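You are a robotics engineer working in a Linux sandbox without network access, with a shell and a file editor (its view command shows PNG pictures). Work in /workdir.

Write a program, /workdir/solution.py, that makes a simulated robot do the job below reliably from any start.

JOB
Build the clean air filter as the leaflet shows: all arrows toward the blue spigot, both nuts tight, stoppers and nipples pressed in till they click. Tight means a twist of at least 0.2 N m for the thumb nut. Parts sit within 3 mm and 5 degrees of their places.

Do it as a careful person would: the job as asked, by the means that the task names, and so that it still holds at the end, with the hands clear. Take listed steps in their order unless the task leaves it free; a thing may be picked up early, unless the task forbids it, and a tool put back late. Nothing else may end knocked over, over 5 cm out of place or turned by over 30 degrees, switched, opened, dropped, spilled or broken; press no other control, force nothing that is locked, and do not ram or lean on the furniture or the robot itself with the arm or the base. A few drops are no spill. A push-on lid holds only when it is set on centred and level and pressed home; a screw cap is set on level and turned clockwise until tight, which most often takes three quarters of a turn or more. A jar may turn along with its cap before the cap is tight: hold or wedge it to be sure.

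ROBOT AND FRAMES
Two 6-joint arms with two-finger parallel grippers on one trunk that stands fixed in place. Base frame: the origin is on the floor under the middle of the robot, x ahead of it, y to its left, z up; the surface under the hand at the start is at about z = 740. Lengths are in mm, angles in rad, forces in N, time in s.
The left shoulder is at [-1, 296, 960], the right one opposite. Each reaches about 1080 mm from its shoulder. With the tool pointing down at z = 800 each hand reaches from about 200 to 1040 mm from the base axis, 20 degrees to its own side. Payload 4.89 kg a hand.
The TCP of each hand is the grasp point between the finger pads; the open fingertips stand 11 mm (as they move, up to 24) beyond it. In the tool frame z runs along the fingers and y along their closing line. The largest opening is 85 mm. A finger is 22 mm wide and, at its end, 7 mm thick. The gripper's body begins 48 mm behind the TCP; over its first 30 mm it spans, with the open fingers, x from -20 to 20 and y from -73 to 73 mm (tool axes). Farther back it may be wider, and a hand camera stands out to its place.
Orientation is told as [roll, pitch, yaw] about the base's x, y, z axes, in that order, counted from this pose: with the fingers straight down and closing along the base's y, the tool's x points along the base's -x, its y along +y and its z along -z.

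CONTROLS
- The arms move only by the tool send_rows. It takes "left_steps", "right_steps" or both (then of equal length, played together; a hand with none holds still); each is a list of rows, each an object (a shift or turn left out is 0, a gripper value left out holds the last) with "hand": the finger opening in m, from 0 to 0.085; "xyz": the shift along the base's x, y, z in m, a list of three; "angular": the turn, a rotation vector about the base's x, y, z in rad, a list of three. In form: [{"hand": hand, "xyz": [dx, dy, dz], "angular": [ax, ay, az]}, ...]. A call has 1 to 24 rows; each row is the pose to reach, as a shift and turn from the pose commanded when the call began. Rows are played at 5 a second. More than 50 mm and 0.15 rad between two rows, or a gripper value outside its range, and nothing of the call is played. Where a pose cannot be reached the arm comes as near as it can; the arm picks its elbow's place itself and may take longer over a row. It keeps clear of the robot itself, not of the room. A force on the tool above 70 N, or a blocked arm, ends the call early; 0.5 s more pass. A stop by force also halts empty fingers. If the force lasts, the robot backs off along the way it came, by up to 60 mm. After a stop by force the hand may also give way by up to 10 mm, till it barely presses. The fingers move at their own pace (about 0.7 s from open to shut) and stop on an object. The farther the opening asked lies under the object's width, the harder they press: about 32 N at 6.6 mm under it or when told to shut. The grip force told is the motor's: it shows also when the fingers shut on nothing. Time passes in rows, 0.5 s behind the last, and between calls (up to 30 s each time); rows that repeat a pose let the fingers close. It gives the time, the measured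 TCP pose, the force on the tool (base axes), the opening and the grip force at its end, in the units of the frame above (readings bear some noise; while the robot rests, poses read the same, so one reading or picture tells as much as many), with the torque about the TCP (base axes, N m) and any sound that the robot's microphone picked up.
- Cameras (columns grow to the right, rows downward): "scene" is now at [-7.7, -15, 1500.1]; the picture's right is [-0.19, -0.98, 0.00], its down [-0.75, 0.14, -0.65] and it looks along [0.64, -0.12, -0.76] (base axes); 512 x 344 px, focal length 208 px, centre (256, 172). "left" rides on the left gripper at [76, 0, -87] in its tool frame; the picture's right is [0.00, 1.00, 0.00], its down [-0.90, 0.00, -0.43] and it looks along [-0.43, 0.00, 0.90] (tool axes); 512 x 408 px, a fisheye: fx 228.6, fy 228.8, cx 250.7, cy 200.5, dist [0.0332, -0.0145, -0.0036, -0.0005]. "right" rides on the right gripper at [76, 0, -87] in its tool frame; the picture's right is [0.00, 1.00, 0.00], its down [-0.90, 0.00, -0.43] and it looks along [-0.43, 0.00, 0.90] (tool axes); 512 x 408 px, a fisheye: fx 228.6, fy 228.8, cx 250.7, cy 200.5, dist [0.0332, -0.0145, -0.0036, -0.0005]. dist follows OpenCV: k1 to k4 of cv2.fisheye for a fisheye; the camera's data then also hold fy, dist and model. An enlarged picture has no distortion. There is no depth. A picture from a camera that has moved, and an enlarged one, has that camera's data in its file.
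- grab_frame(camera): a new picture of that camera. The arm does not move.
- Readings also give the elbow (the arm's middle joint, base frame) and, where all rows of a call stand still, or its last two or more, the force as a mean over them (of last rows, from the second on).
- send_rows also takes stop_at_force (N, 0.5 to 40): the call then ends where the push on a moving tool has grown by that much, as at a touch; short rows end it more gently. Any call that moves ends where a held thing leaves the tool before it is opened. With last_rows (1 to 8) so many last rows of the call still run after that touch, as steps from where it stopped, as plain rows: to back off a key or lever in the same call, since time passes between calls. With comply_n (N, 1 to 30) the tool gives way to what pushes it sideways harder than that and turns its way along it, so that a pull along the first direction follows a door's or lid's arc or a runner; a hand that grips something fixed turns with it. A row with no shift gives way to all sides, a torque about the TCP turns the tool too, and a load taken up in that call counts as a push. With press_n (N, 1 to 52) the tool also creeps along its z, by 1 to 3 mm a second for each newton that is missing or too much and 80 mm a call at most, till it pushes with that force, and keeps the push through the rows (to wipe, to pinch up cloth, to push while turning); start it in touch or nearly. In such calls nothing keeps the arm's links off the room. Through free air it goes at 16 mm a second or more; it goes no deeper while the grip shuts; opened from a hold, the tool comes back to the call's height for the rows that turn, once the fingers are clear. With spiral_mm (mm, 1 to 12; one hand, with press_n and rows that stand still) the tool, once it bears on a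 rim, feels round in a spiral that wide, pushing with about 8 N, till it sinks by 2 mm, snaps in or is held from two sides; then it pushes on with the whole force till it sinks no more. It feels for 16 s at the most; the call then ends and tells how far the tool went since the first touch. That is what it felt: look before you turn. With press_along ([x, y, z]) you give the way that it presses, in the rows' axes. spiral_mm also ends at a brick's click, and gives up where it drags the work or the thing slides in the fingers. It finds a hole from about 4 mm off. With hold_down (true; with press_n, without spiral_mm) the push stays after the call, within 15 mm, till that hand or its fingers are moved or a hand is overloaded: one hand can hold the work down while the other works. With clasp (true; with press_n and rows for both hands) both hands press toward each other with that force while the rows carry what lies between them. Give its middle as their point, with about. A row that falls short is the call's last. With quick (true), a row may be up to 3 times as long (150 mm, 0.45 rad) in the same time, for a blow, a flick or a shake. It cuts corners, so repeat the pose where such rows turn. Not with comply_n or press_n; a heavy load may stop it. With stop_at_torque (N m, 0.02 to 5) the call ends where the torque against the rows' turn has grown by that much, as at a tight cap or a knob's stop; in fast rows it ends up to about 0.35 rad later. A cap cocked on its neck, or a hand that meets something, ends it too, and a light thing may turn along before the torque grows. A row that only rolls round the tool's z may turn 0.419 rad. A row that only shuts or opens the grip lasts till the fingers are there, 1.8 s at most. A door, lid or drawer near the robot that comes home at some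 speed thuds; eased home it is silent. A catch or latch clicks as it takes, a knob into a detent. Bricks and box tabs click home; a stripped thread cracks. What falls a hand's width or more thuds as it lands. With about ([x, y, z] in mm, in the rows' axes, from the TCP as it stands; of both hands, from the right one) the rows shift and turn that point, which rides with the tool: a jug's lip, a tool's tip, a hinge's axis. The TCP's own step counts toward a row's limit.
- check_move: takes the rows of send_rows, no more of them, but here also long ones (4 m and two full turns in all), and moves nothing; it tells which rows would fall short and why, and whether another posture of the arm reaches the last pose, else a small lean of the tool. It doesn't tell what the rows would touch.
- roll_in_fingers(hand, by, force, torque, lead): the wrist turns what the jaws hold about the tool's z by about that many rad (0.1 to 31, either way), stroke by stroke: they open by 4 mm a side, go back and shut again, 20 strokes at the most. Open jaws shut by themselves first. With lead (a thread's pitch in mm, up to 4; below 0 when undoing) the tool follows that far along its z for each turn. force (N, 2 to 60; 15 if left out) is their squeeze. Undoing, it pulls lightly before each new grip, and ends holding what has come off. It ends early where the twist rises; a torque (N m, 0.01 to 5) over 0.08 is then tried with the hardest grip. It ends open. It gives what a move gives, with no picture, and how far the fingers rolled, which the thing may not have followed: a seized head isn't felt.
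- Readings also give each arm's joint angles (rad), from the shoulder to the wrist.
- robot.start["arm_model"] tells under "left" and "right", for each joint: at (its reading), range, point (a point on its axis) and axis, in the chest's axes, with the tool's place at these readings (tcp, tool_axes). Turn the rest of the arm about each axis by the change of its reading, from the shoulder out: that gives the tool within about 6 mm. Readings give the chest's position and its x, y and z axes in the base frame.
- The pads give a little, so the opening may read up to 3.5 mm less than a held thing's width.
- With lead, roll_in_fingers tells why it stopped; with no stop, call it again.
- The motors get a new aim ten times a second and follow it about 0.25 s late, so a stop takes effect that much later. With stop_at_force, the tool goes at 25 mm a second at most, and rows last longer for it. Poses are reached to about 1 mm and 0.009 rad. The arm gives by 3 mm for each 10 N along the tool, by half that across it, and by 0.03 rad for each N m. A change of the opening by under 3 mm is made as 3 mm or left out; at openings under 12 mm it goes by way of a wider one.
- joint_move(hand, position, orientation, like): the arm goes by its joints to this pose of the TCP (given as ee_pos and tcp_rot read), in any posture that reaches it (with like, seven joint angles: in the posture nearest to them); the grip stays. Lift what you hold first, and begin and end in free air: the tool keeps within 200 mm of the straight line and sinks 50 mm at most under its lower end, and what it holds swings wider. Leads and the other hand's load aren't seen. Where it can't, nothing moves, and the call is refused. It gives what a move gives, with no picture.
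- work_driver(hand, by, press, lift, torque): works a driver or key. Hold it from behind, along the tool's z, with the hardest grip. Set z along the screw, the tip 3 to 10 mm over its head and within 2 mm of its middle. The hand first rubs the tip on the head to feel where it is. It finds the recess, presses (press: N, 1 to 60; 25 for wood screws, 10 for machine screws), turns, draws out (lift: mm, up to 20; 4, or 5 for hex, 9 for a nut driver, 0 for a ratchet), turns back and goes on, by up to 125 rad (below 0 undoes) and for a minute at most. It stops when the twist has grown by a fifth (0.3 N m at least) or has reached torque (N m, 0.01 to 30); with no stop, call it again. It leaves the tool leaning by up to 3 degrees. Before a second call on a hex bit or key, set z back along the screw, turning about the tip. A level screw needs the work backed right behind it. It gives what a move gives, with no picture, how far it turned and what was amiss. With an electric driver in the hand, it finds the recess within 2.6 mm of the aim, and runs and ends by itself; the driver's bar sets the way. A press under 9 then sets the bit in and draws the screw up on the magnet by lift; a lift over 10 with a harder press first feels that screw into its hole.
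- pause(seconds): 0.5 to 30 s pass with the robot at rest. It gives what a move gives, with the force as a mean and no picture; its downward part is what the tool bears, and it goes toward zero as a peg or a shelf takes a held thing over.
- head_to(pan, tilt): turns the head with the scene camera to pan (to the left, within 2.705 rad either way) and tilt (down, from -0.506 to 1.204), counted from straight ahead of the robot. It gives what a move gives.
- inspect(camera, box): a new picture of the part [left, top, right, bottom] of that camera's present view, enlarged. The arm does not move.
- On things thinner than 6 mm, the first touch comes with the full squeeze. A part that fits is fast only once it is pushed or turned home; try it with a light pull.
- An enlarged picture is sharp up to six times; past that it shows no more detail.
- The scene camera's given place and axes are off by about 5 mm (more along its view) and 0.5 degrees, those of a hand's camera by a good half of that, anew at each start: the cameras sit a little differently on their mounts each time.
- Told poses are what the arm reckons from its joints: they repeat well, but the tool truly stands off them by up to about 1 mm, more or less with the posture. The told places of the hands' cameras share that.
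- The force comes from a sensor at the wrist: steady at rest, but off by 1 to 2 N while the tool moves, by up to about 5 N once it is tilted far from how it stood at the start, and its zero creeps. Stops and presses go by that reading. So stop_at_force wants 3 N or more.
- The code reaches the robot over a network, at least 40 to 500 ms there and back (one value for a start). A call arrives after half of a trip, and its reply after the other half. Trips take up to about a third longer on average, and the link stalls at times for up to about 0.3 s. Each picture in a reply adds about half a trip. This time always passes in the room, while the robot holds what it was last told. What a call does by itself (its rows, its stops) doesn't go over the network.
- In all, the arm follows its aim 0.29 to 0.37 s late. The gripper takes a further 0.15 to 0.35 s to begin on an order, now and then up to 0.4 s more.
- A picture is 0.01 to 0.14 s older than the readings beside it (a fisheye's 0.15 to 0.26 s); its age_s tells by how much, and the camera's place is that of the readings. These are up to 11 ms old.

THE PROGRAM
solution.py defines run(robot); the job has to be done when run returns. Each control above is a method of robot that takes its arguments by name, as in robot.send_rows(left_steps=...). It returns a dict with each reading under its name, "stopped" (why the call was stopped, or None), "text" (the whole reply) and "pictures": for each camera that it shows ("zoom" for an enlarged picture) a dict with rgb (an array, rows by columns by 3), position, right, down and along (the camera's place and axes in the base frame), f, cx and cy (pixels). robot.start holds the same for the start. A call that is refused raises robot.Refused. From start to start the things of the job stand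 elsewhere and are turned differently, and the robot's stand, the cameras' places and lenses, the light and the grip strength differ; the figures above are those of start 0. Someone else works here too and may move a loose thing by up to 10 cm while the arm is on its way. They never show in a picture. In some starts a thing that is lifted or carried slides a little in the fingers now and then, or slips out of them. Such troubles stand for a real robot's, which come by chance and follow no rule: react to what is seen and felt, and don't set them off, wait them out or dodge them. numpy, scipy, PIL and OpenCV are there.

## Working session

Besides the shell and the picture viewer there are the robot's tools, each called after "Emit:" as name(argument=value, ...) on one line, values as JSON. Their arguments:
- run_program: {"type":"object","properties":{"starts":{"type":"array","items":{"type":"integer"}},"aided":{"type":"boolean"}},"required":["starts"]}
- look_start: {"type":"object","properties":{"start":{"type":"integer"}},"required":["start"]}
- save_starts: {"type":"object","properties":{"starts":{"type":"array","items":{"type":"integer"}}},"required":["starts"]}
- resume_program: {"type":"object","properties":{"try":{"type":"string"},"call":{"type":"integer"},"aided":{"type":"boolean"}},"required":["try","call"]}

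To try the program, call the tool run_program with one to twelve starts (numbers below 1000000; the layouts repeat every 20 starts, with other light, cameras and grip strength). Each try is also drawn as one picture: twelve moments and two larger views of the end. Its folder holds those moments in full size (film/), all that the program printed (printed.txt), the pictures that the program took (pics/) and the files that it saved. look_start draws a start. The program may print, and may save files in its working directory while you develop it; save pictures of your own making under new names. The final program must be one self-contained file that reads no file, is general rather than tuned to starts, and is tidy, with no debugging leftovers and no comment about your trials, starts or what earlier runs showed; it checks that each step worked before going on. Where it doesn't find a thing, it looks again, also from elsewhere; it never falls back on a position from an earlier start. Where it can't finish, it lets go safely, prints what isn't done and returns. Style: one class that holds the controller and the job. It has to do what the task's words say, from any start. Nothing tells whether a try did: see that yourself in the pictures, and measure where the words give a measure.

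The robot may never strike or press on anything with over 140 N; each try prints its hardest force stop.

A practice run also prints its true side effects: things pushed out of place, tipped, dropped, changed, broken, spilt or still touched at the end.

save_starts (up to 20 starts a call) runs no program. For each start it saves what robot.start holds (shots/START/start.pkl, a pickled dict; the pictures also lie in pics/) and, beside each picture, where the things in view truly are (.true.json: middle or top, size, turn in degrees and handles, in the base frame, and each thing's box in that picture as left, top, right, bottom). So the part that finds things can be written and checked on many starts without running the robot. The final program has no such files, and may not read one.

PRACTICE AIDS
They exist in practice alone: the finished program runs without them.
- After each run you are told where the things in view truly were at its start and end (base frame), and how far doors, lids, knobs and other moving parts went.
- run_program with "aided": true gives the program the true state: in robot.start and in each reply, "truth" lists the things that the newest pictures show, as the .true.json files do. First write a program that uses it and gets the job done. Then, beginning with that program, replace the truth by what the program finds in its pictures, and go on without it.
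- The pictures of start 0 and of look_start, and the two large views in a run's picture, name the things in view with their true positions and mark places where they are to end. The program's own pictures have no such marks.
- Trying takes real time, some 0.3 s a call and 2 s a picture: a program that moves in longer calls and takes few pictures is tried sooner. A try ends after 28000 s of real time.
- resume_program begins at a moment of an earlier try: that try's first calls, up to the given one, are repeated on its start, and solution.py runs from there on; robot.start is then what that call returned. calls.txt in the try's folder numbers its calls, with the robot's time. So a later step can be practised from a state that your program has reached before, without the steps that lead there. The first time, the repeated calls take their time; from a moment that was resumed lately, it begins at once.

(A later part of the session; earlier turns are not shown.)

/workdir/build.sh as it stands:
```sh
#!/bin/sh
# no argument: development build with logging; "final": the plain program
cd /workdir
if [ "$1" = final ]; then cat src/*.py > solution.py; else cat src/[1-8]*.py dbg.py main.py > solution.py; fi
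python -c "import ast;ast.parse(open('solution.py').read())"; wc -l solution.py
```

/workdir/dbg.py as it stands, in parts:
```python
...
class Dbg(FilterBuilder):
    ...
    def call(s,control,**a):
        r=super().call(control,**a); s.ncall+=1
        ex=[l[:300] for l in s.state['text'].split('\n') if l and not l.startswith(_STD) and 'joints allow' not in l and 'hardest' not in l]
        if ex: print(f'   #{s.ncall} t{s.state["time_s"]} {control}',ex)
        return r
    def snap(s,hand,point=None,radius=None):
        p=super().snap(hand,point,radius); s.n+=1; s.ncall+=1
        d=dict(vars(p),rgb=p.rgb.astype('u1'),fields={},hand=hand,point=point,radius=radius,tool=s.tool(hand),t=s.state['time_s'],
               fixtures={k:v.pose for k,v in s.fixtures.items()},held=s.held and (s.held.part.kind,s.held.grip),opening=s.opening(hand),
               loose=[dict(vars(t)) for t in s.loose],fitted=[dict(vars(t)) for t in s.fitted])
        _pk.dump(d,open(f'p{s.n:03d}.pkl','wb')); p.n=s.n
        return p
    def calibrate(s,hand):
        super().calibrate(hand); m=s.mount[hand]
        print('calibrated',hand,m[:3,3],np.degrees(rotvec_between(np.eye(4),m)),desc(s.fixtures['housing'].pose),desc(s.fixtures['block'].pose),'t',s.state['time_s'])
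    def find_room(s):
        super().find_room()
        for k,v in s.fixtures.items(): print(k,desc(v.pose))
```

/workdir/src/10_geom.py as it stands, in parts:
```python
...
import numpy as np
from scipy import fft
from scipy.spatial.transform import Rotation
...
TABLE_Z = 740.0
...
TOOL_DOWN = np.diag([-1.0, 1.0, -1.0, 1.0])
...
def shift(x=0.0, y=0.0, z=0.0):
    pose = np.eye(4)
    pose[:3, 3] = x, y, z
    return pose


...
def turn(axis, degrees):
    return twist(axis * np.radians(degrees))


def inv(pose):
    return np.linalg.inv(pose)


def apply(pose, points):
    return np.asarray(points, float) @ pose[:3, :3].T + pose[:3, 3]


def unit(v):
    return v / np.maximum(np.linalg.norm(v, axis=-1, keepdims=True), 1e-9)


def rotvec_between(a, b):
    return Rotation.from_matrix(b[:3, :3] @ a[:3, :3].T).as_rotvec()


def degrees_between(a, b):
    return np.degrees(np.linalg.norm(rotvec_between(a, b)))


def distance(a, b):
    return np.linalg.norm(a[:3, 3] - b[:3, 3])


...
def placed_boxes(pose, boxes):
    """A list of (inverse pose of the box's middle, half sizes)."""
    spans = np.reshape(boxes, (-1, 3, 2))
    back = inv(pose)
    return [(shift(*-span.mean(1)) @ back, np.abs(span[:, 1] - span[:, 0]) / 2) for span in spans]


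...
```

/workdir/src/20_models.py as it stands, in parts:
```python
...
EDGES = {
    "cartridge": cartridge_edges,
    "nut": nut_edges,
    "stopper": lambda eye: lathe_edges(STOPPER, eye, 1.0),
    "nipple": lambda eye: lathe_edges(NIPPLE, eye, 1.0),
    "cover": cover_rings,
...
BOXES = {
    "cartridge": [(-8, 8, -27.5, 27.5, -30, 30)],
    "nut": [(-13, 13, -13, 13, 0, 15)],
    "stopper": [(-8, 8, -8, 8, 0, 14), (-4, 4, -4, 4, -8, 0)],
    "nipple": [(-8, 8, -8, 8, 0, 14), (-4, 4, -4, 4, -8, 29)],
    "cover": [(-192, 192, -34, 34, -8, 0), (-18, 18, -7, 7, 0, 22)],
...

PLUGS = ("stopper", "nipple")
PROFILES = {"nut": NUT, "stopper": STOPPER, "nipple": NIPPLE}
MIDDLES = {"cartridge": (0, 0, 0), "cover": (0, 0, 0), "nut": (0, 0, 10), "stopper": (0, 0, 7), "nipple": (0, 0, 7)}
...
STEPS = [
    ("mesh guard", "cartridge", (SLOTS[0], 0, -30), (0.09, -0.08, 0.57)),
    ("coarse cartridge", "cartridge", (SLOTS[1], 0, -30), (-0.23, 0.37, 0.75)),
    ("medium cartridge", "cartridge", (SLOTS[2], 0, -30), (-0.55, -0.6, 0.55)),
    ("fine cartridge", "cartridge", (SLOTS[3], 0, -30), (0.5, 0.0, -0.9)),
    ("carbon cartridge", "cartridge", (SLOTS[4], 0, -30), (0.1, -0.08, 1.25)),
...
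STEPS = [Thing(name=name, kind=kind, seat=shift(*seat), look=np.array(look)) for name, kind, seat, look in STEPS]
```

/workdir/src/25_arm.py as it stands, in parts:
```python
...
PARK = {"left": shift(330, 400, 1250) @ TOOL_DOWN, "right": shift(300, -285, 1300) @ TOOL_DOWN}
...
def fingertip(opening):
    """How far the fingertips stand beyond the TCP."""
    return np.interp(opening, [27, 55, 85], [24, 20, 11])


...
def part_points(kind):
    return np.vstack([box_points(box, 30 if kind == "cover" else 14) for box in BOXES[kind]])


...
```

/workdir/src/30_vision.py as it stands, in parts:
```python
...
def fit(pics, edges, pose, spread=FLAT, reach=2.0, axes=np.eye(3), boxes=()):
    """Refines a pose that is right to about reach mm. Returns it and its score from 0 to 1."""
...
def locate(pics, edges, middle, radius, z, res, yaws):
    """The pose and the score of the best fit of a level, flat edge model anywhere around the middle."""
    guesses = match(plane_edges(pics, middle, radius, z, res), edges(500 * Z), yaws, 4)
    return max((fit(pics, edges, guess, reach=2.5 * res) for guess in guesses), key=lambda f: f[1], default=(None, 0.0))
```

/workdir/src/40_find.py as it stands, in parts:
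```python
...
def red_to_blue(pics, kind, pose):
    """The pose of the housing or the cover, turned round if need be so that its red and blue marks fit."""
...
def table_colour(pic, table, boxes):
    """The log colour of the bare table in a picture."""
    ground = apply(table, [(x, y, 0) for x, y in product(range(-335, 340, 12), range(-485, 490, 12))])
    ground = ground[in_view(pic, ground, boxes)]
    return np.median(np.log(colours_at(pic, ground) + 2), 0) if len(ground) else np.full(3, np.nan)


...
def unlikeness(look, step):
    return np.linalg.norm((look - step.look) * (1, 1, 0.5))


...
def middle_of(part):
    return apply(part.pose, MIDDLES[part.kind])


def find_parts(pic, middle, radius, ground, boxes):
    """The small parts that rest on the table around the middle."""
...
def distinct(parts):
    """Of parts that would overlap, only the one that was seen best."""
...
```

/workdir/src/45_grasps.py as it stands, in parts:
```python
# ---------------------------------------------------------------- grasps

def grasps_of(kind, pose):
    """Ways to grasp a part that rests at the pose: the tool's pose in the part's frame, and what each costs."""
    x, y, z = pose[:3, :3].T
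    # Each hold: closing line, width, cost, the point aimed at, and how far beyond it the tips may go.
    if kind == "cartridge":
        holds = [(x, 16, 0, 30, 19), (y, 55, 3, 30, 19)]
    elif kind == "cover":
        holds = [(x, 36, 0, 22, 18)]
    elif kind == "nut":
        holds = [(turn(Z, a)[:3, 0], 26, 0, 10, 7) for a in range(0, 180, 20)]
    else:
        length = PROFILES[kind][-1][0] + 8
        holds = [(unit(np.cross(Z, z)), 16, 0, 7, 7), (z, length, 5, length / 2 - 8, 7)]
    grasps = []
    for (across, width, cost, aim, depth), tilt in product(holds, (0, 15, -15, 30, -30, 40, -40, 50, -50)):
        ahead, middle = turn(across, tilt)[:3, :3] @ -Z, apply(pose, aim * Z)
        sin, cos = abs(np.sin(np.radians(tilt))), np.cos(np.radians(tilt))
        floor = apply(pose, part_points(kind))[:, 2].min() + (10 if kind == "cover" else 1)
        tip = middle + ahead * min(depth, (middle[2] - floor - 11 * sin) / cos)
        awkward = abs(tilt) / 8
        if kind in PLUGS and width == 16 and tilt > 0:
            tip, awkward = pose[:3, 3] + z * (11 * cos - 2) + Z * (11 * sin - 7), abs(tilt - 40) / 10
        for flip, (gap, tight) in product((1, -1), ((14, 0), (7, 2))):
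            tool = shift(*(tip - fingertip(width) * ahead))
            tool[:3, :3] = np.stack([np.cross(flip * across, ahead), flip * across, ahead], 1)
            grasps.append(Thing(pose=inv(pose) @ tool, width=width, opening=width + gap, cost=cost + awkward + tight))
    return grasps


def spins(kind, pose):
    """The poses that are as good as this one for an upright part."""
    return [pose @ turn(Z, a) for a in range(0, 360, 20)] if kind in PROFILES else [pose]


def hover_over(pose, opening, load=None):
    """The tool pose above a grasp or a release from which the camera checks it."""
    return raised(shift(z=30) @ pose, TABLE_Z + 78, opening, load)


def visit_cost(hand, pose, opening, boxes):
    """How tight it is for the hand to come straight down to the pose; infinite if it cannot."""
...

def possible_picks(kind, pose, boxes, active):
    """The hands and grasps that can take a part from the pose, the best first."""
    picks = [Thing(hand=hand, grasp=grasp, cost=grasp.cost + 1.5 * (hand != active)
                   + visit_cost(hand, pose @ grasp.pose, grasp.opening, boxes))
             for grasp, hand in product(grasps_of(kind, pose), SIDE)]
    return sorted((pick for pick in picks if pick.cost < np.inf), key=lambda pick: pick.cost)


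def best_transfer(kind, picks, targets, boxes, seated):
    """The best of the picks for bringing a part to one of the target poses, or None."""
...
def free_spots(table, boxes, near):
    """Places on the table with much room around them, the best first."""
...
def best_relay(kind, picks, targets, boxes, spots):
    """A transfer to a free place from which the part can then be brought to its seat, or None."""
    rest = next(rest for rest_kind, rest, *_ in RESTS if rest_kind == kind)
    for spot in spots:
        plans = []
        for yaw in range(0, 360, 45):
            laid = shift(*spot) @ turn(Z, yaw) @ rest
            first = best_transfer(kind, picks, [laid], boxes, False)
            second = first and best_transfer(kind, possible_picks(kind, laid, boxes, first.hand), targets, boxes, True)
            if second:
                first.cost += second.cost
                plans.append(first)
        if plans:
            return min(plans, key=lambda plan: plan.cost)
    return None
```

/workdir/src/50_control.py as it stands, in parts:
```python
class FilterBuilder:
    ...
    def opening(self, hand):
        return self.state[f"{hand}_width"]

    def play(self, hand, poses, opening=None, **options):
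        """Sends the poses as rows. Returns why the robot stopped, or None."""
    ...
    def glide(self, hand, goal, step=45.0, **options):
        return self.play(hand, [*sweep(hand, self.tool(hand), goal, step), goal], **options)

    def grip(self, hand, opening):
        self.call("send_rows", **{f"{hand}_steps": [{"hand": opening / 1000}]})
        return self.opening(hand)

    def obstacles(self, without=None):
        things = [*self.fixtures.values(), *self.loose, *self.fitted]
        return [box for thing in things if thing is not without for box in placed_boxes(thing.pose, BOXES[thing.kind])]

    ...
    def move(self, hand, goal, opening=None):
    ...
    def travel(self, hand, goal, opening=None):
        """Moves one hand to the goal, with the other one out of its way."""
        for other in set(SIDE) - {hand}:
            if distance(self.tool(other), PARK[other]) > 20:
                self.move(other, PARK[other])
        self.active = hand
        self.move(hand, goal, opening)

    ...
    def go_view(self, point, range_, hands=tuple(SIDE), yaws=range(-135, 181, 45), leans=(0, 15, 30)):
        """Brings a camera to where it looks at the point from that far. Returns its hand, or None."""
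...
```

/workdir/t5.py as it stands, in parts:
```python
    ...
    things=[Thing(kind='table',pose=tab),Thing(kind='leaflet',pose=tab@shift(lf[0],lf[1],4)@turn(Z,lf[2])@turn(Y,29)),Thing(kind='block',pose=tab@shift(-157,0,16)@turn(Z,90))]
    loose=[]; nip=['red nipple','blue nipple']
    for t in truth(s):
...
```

View /workdir/v/a.png

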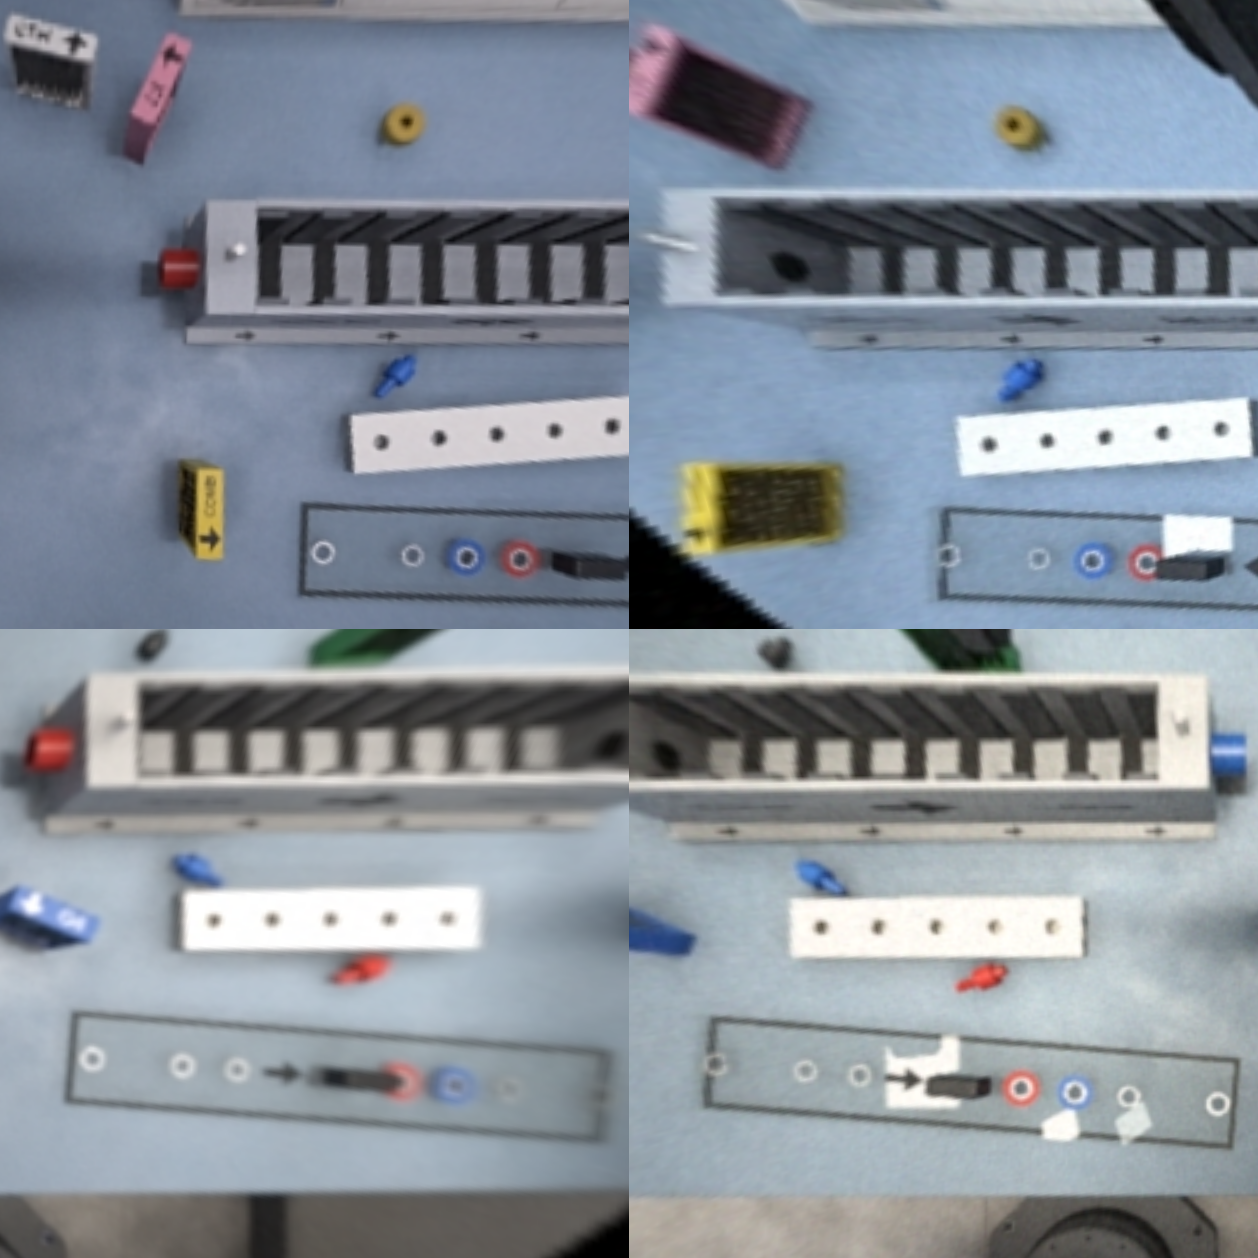

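```bash
cd /workdir && python - <<'EOF'
s=open('src/45_grasps.py').read()
a=s.index('def grasps_of'); b=s.index('def spins')
s=s[:a]+'''def holds_of(kind, pose, cramped):
    """Lines to close the jaws along, each with the width, a cost, a point to aim at and how far to go beyond it.

    In cramped places a plug is also taken askew or off centre, which is good only for moving it out.
    """
    x, y, z = pose[:3, :3].T
    if kind == "cartridge":
        return [(x, 16, 0, apply(pose, 30 * Z), 19), (y, 55, 3, apply(pose, 30 * Z), 19)]
    if kind == "cover":
        return [(x, 36, 0, apply(pose, 22 * Z), 18)]
    if kind == "nut":
        return [(turn(Z, a)[:3, 0], 26, 0, apply(pose, 10 * Z), 7) for a in range(0, 180, 20)]
    side, length = unit(np.cross(Z, z)), PROFILES[kind][-1][0] + 8
    head, middle = apply(pose, 7 * Z), apply(pose, (length / 2 - 8) * Z)
    if not cramped:
        return [(side, 16, 0, head, 7), (z, length, 5, middle, 7)]
    askew = [(turn(Z, a)[:3, :3] @ side, 16 + abs(a) / 8, abs(a) / 8, head + z * off, 7)
             for a, off in product((-38, -26, -13, 0, 13, 26, 38), (-5, 0, 5))]
    return askew + [(turn(Z, a)[:3, :3] @ z, length, 3 + abs(a) / 4, middle + side * off, 7)
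                    for a, off in product((-12, 0, 12), (-5, 0, 5))]


def grasps_of(kind, pose, cramped=False):
    """Ways to grasp a part that rests at the pose: the tool's pose in the part's frame, and what each costs."""
    floor = apply(pose, part_points(kind))[:, 2].min() + (10 if kind == "cover" else 1)
    grasps = []
    for (across, width, cost, aim, depth), tilt in product(holds_of(kind, pose, cramped), TILTS):
        ahead = turn(across, tilt)[:3, :3] @ -Z
        sin, cos = abs(np.sin(np.radians(tilt))), np.cos(np.radians(tilt))
        tip, awkward = aim + ahead * min(depth, (aim[2] - floor - 11 * sin) / cos), abs(tilt) / 8
        if kind in PLUGS and not cramped and width == 16 and tilt > 0:
            tip, awkward = apply(pose, (11 * cos - 2) * Z) + (11 * sin - 7) * Z, abs(tilt - 40) / 10
        for flip, (gap, tight) in product((1, -1), ((14, 0), (7, 2))):
            tool = shift(*(tip - fingertip(width) * ahead))
            tool[:3, :3] = np.stack([np.cross(flip * across, ahead), flip * across, ahead], 1)
            grasps.append(Thing(pose=inv(pose) @ tool, width=width, opening=width + gap, cost=cost + awkward + tight))
    return grasps


'''+s[b:]
s=s.replace("# ---------------------------------------------------------------- grasps\n","# ---------------------------------------------------------------- grasps\n\nTILTS = (0, 15, -15, 30, -30, 40, -40, 50, -50)\n\n")
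s=s.replace("def possible_picks(kind, pose, boxes, active):","def possible_picks(kind, pose, boxes, active, cramped=False):").replace("product(grasps_of(kind, pose), SIDE)]","product(grasps_of(kind, pose, cramped), SIDE)]")
s=s.replace("        for yaw in range(0, 360, 45):\n            laid","        for yaw in [0] if kind == \"nut\" else range(0, 360, 45):\n            laid")
open('src/45_grasps.py','w').write(s)
s=open('t5.py').read()
s=s.replace("            if pl:\n","            if not pl: pk=possible_picks(p.kind,p.pose,boxes,act,True); pl=best_relay(p.kind,pk,spins(st.kind,seat),boxes,free_spots(tab,boxes,p.pose[:3,3])); tag='CRAMP'\n            if pl:\n")
s=s.replace("    loose=[]; nip","    if s==12: things[-1].pose=shift(494,-201,756)@turn(Z,-86.3)\n    loose=[]; nip")
open('t5.py','w').write(s)
EOF
(timeout 550 python t5.py 18 12 > v/o1.txt 2>&1 &  timeout 550 python t5.py 16 > v/o2.txt 2>&1; wait); cat v/o1.txt v/o2.txt
cat > src/60_job.py <<'EOF'
    def wanted(self):
        return STEPS[len(self.fitted):]

    def relocate(self, thing, point):
        """Looks around a point for the housing or the cover. Tells whether it was found."""
        hand = self.go_view(np.array([*point[:2], TABLE_Z]), 330)
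        if hand is None:
            return False
        pics, z = [self.snap(hand)], TABLE_Z + (68 if thing.kind == "housing" else 8)
        pose, score = locate(pics, EDGES[thing.kind], point, 330, z, 1.5, np.arange(0, 360, 1.5))
        if score < 0.45:
            return False
        thing.pose = red_to_blue(pics, thing.kind, pose)
        return True

    def search_points(self, near):
        """Places on the table to look at, the nearest first, and then again from between them."""
        table = self.fixtures["table"].pose
        for xs, ys in (((-230, 0), (-360, -120, 120, 360)), ((200,), (-360, 360)), ((-280, -115, 90), range(-420, 421, 210))):
            points = list(apply(table, [(x, y, 0) for x, y in product(xs, ys)]))
            while points:
                near = points.pop(np.argmin([np.linalg.norm(point - near) for point in points]))
                yield near

    def observe(self, point):
        """Looks down on a part of the table and notes the small parts there."""
        hand = self.go_view(point, 380)
        if hand:
            pic = self.snap(hand, point, 180)
            large = [thing for thing in (*self.fixtures.values(), *self.loose, *self.fitted) if thing.kind in LARGE]
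            boxes = [box for thing in large for box in placed_boxes(thing.pose, BOXES[thing.kind])]
            seen = find_parts(pic, point, 220, table_colour(pic, self.fixtures["table"].pose, boxes), boxes)
            self.loose = distinct(self.loose + seen)

    def named_parts(self):
        """Pairs the steps still to do with the loose parts that look most like theirs."""
        steps = self.wanted()
        costs = np.array([[unlikeness(part.look, step) - 0.2 * part.score if part.kind == step.kind else 9.0
                           for part in self.loose] + [0.5] * len(steps) for step in steps])
        return [(steps[i], self.loose[j]) for i, j in zip(*linear_sum_assignment(costs)) if j < len(self.loose)]

    def survey(self, near):
        """Looks for the parts that are not accounted for, first around the given point."""
        self.housing_check()
        if any(step.kind == "cover" for step in self.wanted()) and all(part.kind != "cover" for part in self.loose):
            cover = Thing(kind="cover", look=np.zeros(3), score=1.0)
            front = apply(self.fixtures["table"].pose, [(-240, y, 0) for y in (0, -200, 200)])
            if any(self.relocate(cover, point) for point in (*front, near)):
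                self.loose.append(cover)
        for point in (np.array([*near[:2], TABLE_Z]), *self.search_points(near)):
            if len(self.named_parts()) == len(self.wanted()):
                return
            self.observe(point)

    def housing_check(self):
        pass

    def confirm(self, hand, part):
        """Takes a close look at a loose part and corrects its pose. Tells whether it is still there."""
        pic = self.snap(hand) if part.kind == "cover" else self.snap(hand, middle_of(part), 45)
        guesses = [part.pose] + [part.pose @ shift(z=14) @ turn(Y, 180)] * (part.kind in PLUGS)
        pose, score = max((fit([pic], EDGES[part.kind], guess, boxes=self.obstacles(part)) for guess in guesses), key=lambda f: f[1])
        self.note("confirm", part.kind, score, pose, part.pose)
        part.pose = pose
        return score > 0.45

    def measure_seat(self, hand):
        """Corrects the housing's pose from the hand's picture of it, or of the cover on it."""
        housing = self.fixtures["housing"]
        cover = next((part for part in self.fitted if part.kind == "cover"), None)
        mark = cover or housing
        pic = self.snap(hand)
        load = [] if self.held is None else placed_boxes(self.tool(hand) @ self.held.grip, BOXES[self.held.part.kind])
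        pose, score = fit([pic], EDGES[mark.kind], mark.pose, (3, 3, 0, 0, 0, 1), boxes=load)
        self.note("seat", mark.kind, score, pose, mark.pose)
        if score < 0.45:
            raise RuntimeError("the housing is not where it was")
        change = pose @ inv(mark.pose)
        for thing in (housing, *self.fitted):
            thing.pose = change @ thing.pose

    def measure_grip(self, hand):
        """Corrects the pose of the held part in the hand."""
        kind, tool = self.held.part.kind, self.tool(hand)
        pose, axes = tool @ self.held.grip, tool[:3, :3]
        pic = self.snap(hand) if kind == "cover" else self.snap(hand, apply(pose, MIDDLES[kind]), 45 if kind == "cartridge" else 28)
        found, score = fit([pic], EDGES[kind], pose, (2, 0.3, 2, 0.5, 3, 1), 1.5, axes)
        self.note("grip", kind, score, inv(tool) @ found, self.held.grip)
        if score > 0.4:
            self.held.grip = inv(tool) @ found

    # ------------------------------------------------------------ handling

    def lower(self, hand, goal, force, beyond=2.0):
        """Goes straight down to a little beyond the goal, or until a touch. Returns the height left."""
        height = distance(self.tool(hand), goal)
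        heights = [*np.linspace(height, 4, int(height / 20) + 2)[1:-1], *np.arange(min(height, 4), -beyond - 0.1, -2)]
        stopped = self.play(hand, [shift(z=z) @ goal for z in heights], stop_at_force=force)
        if stopped and "as was asked" not in stopped:
            raise RuntimeError(stopped)
        return self.tool(hand)[2, 3] - goal[2, 3]

    def rise(self, hand, height):
        self.glide(hand, shift(z=height) @ self.tool(hand), 25)

    def plan(self, part, step):
        """How to get the part to its seat: at once, or by way of a free place on the table."""
        boxes, targets = self.obstacles(part), spins(part.kind, self.fixtures["housing"].pose @ step.seat)
        spots = free_spots(self.fixtures["table"].pose, boxes, part.pose[:3, 3])
        picks = possible_picks(part.kind, part.pose, boxes, self.active)
        plan = best_transfer(part.kind, picks, targets, boxes, True)
        if plan is None and part.kind != "cover":
            picks = picks or possible_picks(part.kind, part.pose, boxes, self.active, cramped=True)
            plan = best_relay(part.kind, picks, targets, boxes, spots)
        if plan is None:
            self.loose = []
            raise RuntimeError("no way to take it was found")
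        return plan

    def pick_up(self, part, step):
        """Takes a loose part. Returns the plan that it was taken for."""
        for _ in range(3):
            plan, planned = self.plan(part, step), part.pose
            hand, grasp = plan.hand, plan.grasp
            self.travel(hand, hover_over(part.pose @ grasp.pose, grasp.opening), max(grasp.opening, 50))
            self.lost_at = middle_of(part)
            if not self.confirm(hand, part):
                self.loose = [other for other in self.loose if other is not part]
                raise RuntimeError("it is no longer where it was")
            if distance(planned, part.pose) < 4 and degrees_between(planned, part.pose) < 12:
                break
        goal = part.pose @ grasp.pose
        self.glide(hand, shift(z=self.tool(hand)[2, 3] - goal[2, 3]) @ goal, opening=grasp.opening)
        self.loose = [other for other in self.loose if other is not part]
        if self.lower(hand, goal, 6, beyond=0) > 2.5:
            raise RuntimeError("the fingers met something on their way down")
        width = self.grip(hand, 0)
        self.note("grasp", part.kind, width, self.tool(hand), goal)
        if abs(width - grasp.width) > 5:
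            self.grip(hand, grasp.opening)
            raise RuntimeError("the fingers did not close on it")
        self.held = Thing(hand=hand, part=part, grip=inv(self.tool(hand)) @ part.pose, width=width)
        self.rise(hand, 30)
        self.check_hold()
        return plan

    def check_hold(self):
        if self.opening(self.held.hand) < self.held.width - 6:
            raise RuntimeError("it slipped out of the fingers")

    def let_go(self, gap):
        hand, self.held = self.held.hand, None
        self.grip(hand, min(self.opening(hand) + gap, 85))

    def set_down(self, target):
        """Puts the held part on the table."""
        held = self.held
        self.travel(held.hand, hover_over(target @ inv(held.grip), held.width, self.load(held.hand)))
        self.check_hold()
        self.measure_grip(held.hand)
        goal = target @ inv(held.grip)
        self.glide(held.hand, shift(z=self.tool(held.hand)[2, 3] - goal[2, 3]) @ goal)
        self.lower(held.hand, goal, 4, beyond=4)
        self.let_go(14)
        self.rise(held.hand, 60)
        self.lost_at = target[:3, 3]

    def insert(self, step, target):
        """Brings the held part down onto its seat."""
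        hand, entry = self.held.hand, ENTRY[step.kind]
        seat = inv(self.fixtures["housing"].pose) @ target
        self.travel(hand, shift(z=entry + 22) @ target @ inv(self.held.grip))
        for offset in ((0, 0), (0, 0), (1.5, 0), (-1.5, 0), (0, 1.5), (0, -1.5)):
            self.check_hold()
            self.measure_grip(hand)
            if step.kind != "cover":
                self.measure_seat(hand)
            goal = self.fixtures["housing"].pose @ shift(*offset) @ seat @ inv(self.held.grip)
            self.glide(hand, shift(z=entry + 6) @ goal)
            left = self.lower(hand, shift(z=STANDOFF[step.kind]) @ goal, 7, beyond=4)
            self.note("insert", step.kind, left, self.tool(hand), goal)
            self.check_hold()
            if left < 1.5:
                return
            self.glide(hand, shift(z=entry + 22) @ goal, 20)
        raise RuntimeError("it would not go in")

    def tighten(self, hand):
        """Screws down the nut that the hand holds on a stud."""
        start = self.tool(hand)
        self.play(hand, [start] * 3, press_n=8)
        self.held = None
        for _ in range(6):
            self.call("roll_in_fingers", hand=hand, by=31, lead=1.25, torque=0.33)
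            self.note("roll", "nut", start[2, 3] - self.tool(hand)[2, 3], self.tool(hand), start)
            if "rose to the torque" in self.state["text"]:
                return
        raise RuntimeError("it did not get tight")

    def press_home(self, step):
        """Presses a plug that stands in its hole with the closed fingertips, till it clicks."""
        top = self.fixtures["housing"].pose @ step.seat @ shift(z=PROFILES[step.kind][-1][0] + fingertip(0))
        boxes = self.obstacles()
        options = [(visit_cost(hand, pose, 0, boxes) + 3 * (hand != self.active), hand, pose)
                   for hand in SIDE for pose in (top @ turn(Z, a) @ TOOL_DOWN for a in range(0, 360, 30))]
        _, hand, goal = min(options, key=lambda option: option[0])
        self.travel(hand, shift(z=12) @ goal, 0)
        for force in (28, 38):
            self.play(hand, [shift(z=z) @ goal for z in np.arange(8, -15, -1.5)], stop_at_force=force)
            clicked = "snap" in self.state["text"]
            self.note("press", step.kind, clicked, self.tool(hand), goal)
            self.glide(hand, shift(z=12) @ goal)
            if clicked:
                return
        raise RuntimeError("it did not click")

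    def do_step(self, step):
        """One attempt at a step; it may end with the part only moved to a better place."""
        if len(self.named_parts()) < len(self.wanted()):
            self.survey(self.lost_at)
        parts = [part for named, part in self.named_parts() if named.name == step.name]
        if not parts:
            raise RuntimeError("it was not found")
        seat = self.fixtures["housing"].pose @ step.seat
        part = min(parts, key=lambda part: distance(part.pose, seat))
        plan = self.pick_up(part, step)
        if not plan.seated:
            self.set_down(plan.target)
            return
        self.insert(step, plan.target)
        if step.kind == "nut":
            self.tighten(plan.hand)
        else:
            self.let_go(7)
        self.rise(plan.hand, 45)
        if step.kind in PLUGS:
            self.press_home(step)
        self.fitted.append(Thing(kind=step.kind, pose=self.fixtures["housing"].pose @ step.seat))

    def recover(self):
        """After a failed attempt: puts down what is still held, and lifts the hand clear."""
        hand = self.active
        self.rise(hand, 30)
        if self.held and self.opening(hand) > self.held.width - 6:
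            part = self.held.part
            spot = free_spots(self.fixtures["table"].pose, self.obstacles(), part.pose[:3, 3])[0]
            self.set_down(shift(*(spot - part.pose[:3, 3])[:2]) @ part.pose)
        elif self.held:
            self.lost_at = self.tool(hand)[:3, 3]
        self.held = None

    def build(self):
        self.find_room()
        for hand in SIDE:
            self.calibrate(hand)
        self.lost_at = apply(self.fixtures["table"].pose, (-230, -360, 0))
        failures = 0
        while self.wanted() and failures < 6:
            step, done = self.wanted()[0], len(self.fitted)
            try:
                self.do_step(step)
            except RuntimeError as trouble:
                print(f"{step.name}: {trouble}")
                self.recover()
            failures = 0 if len(self.fitted) > done else failures + 1
        for hand in SIDE:
            self.move(hand, PARK[hand], 85)
        print("Not done: " + ", ".join(step.name for step in self.wanted()) if self.wanted() else "The filter is built.")

    def note(self, *args):
        pass

EOF
sed -i 's/^from scipy import fft/from scipy import fft\nfrom scipy.optimize import linear_sum_assignment/' src/10_geom.py
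python - <<'EOF'
s=open('/workdir/src/20_models.py').read()
s=s.replace('PLUGS = (','''LARGE = ("housing", "cover", "block", "leaflet")
# How far above its seat a part first meets the filter, and how far above it the hand lets go or begins to turn.
ENTRY = {"cartridge": 60, "cover": 17, "nut": 9, "stopper": 8, "nipple": 8}
STANDOFF = {"cartridge": 0, "cover": 0, "nut": 7.3, "stopper": 3, "nipple": 3}
PLUGS = (''')
open('/workdir/src/20_models.py','w').write(s)
EOF
cat >> dbg.py <<'EOF'
    def note(s,what,kind,val,T,T0):
        d=(T-T0)[:3,3]; r=np.degrees(rotvec_between(T0,T))
        print(f'  [{s.n}] t{s.state["time_s"]:.0f} {what} {kind} {val:.2f} d {d} r {r}', f"F {s.state[s.active+'_wrist_force']} z {T[2,3]:.1f}" if what in('insert','press','roll') else '')
    def plan(s,part,step):
        t=_time.process_time(); p=super().plan(part,step); g=part.pose@p.grasp.pose
        print(f'PLAN {step.name} at {part.pose[:2,3]} {p.hand} w{p.grasp.width} o{p.grasp.opening} tilt {np.degrees(np.arccos(min(1,-g[2,2]))):.0f} cam {"high" if g[2,0]>0.01 else "low"} cost {p.cost:.1f}', 'direct' if p.seated else f'relay {p.target[:2,3]}', f'{_time.process_time()-t:.1f}s call {s.ncall}')
        return p
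    def survey(s,near):
        super().survey(near); nm={id(p):st.name for st,p in s.named_parts()}
        print('SURVEY t',s.state['time_s'],'; '.join(f"{nm.get(id(p),'?'+p.kind)[:7]} {p.pose[0,3]:.0f},{p.pose[1,3]:.0f} {p.score:.2f}" for p in s.loose))
EOF
cat > main.py <<'EOF'
def run(robot):
    Dbg(robot).build()
EOF
./build.sh
```

```text
18 safe:RELAYw55r30/11 stop:CRAMPw16.0l0/6 17s
12 mesh:w16r30/8 stop:RELAYw22r15/7 red :CRAMPw20.75r15/7 30s
16 thum:RELAYw26l15/3 stop:RELAYw16l15/2 red :CRAMPw20.75l15/12 blue:RELAYw37l50/13 62s
1269 solution.py
```

Emit:
run_program(starts=[0])

```text
start 0: the program ran to its end; ended at 1038 s after 328 calls; force stops 0; side effects: none; picture: runs/010_start0/film.png
truly, at the start (base frame, mm): filter housing middle [715.0, -126.0, 783.0], turned -90.0 degrees; mesh guard middle [809.0, -261.0, 770.0], turned -28.0 degrees; coarse cartridge middle [790.0, 159.0, 770.0], turned 138.0 degrees; medium cartridge middle [588.0, -523.0, 770.0], turned 95.0 degrees; fine cartridge middle [784.0, 252.0, 770.0], turned -85.0 degrees; carbon cartridge middle [615.0, -404.0, 770.0], turned -173.0 degrees; absolute cartridge middle [513.0, 101.0, 770.0], turned -88.0 degrees; safety cartridge middle [674.0, -450.0, 770.0], turned 40.0 degrees; flow straightener middle [629.0, 106.0, 770.0], turned -12.0 degrees; housing cover middle [514.0, -121.0, 755.0], turned -92.0 degrees; blanking stopper middle [487.0, -370.0, 748.0], turned -51.0 degrees; blanking stopper middle [874.0, -410.0, 748.0], turned -24.0 degrees; pressure nipple middle [547.0, -402.0, 748.0], turned 82.0 degrees; pressure nipple middle [610.0, 245.0, 748.0], turned 55.0 degrees; blanking stopper middle [504.0, -434.0, 748.0], turned -75.0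 degrees; thumb nut middle [434.0, -132.0, 747.0], turned -75.0 degrees
truly, at the end (base frame, mm): filter housing middle [715.0, -125.0, 783.0], turned -90.0 degrees; mesh guard middle [715.0, 7.0, 778.0], turned -90.0 degrees; coarse cartridge middle [715.0, -30.0, 778.0], turned -90.0 degrees; medium cartridge middle [715.0, -69.0, 778.0], turned -90.0 degrees; fine cartridge middle [715.0, -106.0, 778.0], turned -90.0 degrees; carbon cartridge middle [714.0, -144.0, 778.0], turned -90.0 degrees; absolute cartridge middle [714.0, -182.0, 778.0], turned -91.0 degrees; safety cartridge middle [715.0, -220.0, 778.0], turned -90.0 degrees; flow straightener middle [714.0, -258.0, 778.0], turned -90.0 degrees; housing cover middle [714.0, -126.0, 824.0], turned -90.0 degrees; blanking stopper middle [509.0, -171.0, 748.0], turned 169.0 degrees; blanking stopper middle [874.0, -410.0, 748.0], turned -24.0 degrees; pressure nipple middle [547.0, -402.0, 748.0], turned 82.0 degrees; pressure nipple middle [610.0, 245.0, 748.0], turned 55.0 degrees; blanking stopper middle [504.0, -434.0, 748.0], turned -75.0 degrees; thumb nut middle [716.0, 52.0, 824.0], turned -163.0 degrees
stopper 504,-437 0.84; stopper 481,-75 0.79; red nip 545,-412 0.78; stopper 876,-412 0.77; blue ni 603,237 0.44
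PLAN stopper at [480.93 -74.56] right w16 o30 tilt 40 cam high cost 0.7 direct 0.5s call 273
  [70] t927 confirm stopper 0.68 d [-0.02 -0.27  0.  ] r [-0.  -0.   0.1] 
  [70] t935 grasp stopper 15.60 d [ 0.24 -0.05  0.24] r [0.17 0.25 0.2 ] 
stopper: the right arm has no clear way
  [71] t940 grip stopper 0.79 d [-1.31 -0.45  1.94] r [ 0.11  1.23 -0.52] 
   #284 t946.4 send_rows ["stopped in row 8 (right hand): the force on the tool changed by as much as was asked; the commanded pose now lies on the row's line, as far along as the tool got"]
SURVEY t 952.4 stopper 504,-437 0.84; stopper 479,-74 0.79; red nip 545,-412 0.78; stopper 876,-412 0.77; blue ni 603,237 0.44
PLAN stopper at [479.46 -73.87] right w16 o30 tilt 40 cam high cost 0.7 direct 0.5s call 288
  [73] t957 confirm stopper 0.69 d [ 0.6  -0.54  0.  ] r [-0.   -0.    0.09] 
  [73] t965 grasp stopper 15.60 d [-0.47  0.36  0.14] r [0.15 0.01 0.07] 
stopper: the right arm has no clear way
  [74] t970 grip stopper 0.75 d [-1.31  0.09  1.56] r [ 0.06  1.24 -0.28] 
   #299 t976.2 send_rows ["stopped in row 8 (right hand): the force on the tool changed by as much as was asked; the commanded pose now lies on the row's line, as far along as the tool got"]
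SURVEY t 982.4 stopper 504,-437 0.84; stopper 480,-74 0.81; red nip 545,-412 0.78; stopper 876,-412 0.77; blue ni 603,237 0.44
PLAN stopper at [479.73 -74.02] right w16 o30 tilt 40 cam high cost 0.7 direct 0.5s call 303
  [76] t987 confirm stopper 0.68 d [ 0.28 -0.22  0.  ] r [ 0.    0.   -0.03] 
  [76] t995 grasp stopper 15.60 d [ 0.05 -0.17  0.44] r [ 0.19  0.05 -0.18] 
stopper: the right arm has no clear way
  [77] t1001 grip stopper 0.77 d [-0.84  0.24  1.23] r [ 0.03  0.28 -0.17] 
   #314 t1006.9 send_rows ["stopped in row 8 (right hand): the force on the tool changed by as much as was asked; the commanded pose now lies on the row's line, as far along as the tool got"]
SURVEY t 1012.9 stopper 504,-437 0.84; stopper 480,-75 0.80; red nip 545,-412 0.78; stopper 876,-412 0.77; blue ni 603,237 0.44
PLAN stopper at [479.94 -74.91] right w16 o30 tilt 40 cam high cost 0.7 direct 0.5s call 318
  [79] t1018 confirm stopper 0.70 d [ 0.36 -0.18  0.  ] r [-0.   -0.    0.04] 
  [79] t1025 grasp stopper 0.00 d [ 0.02 -0.46 -0.36] r [ 0.06 -0.24  0.11] 
stopper: the fingers did not close on it
Not done: stopper, stopper, stopper, red nipple, blue nipple
```

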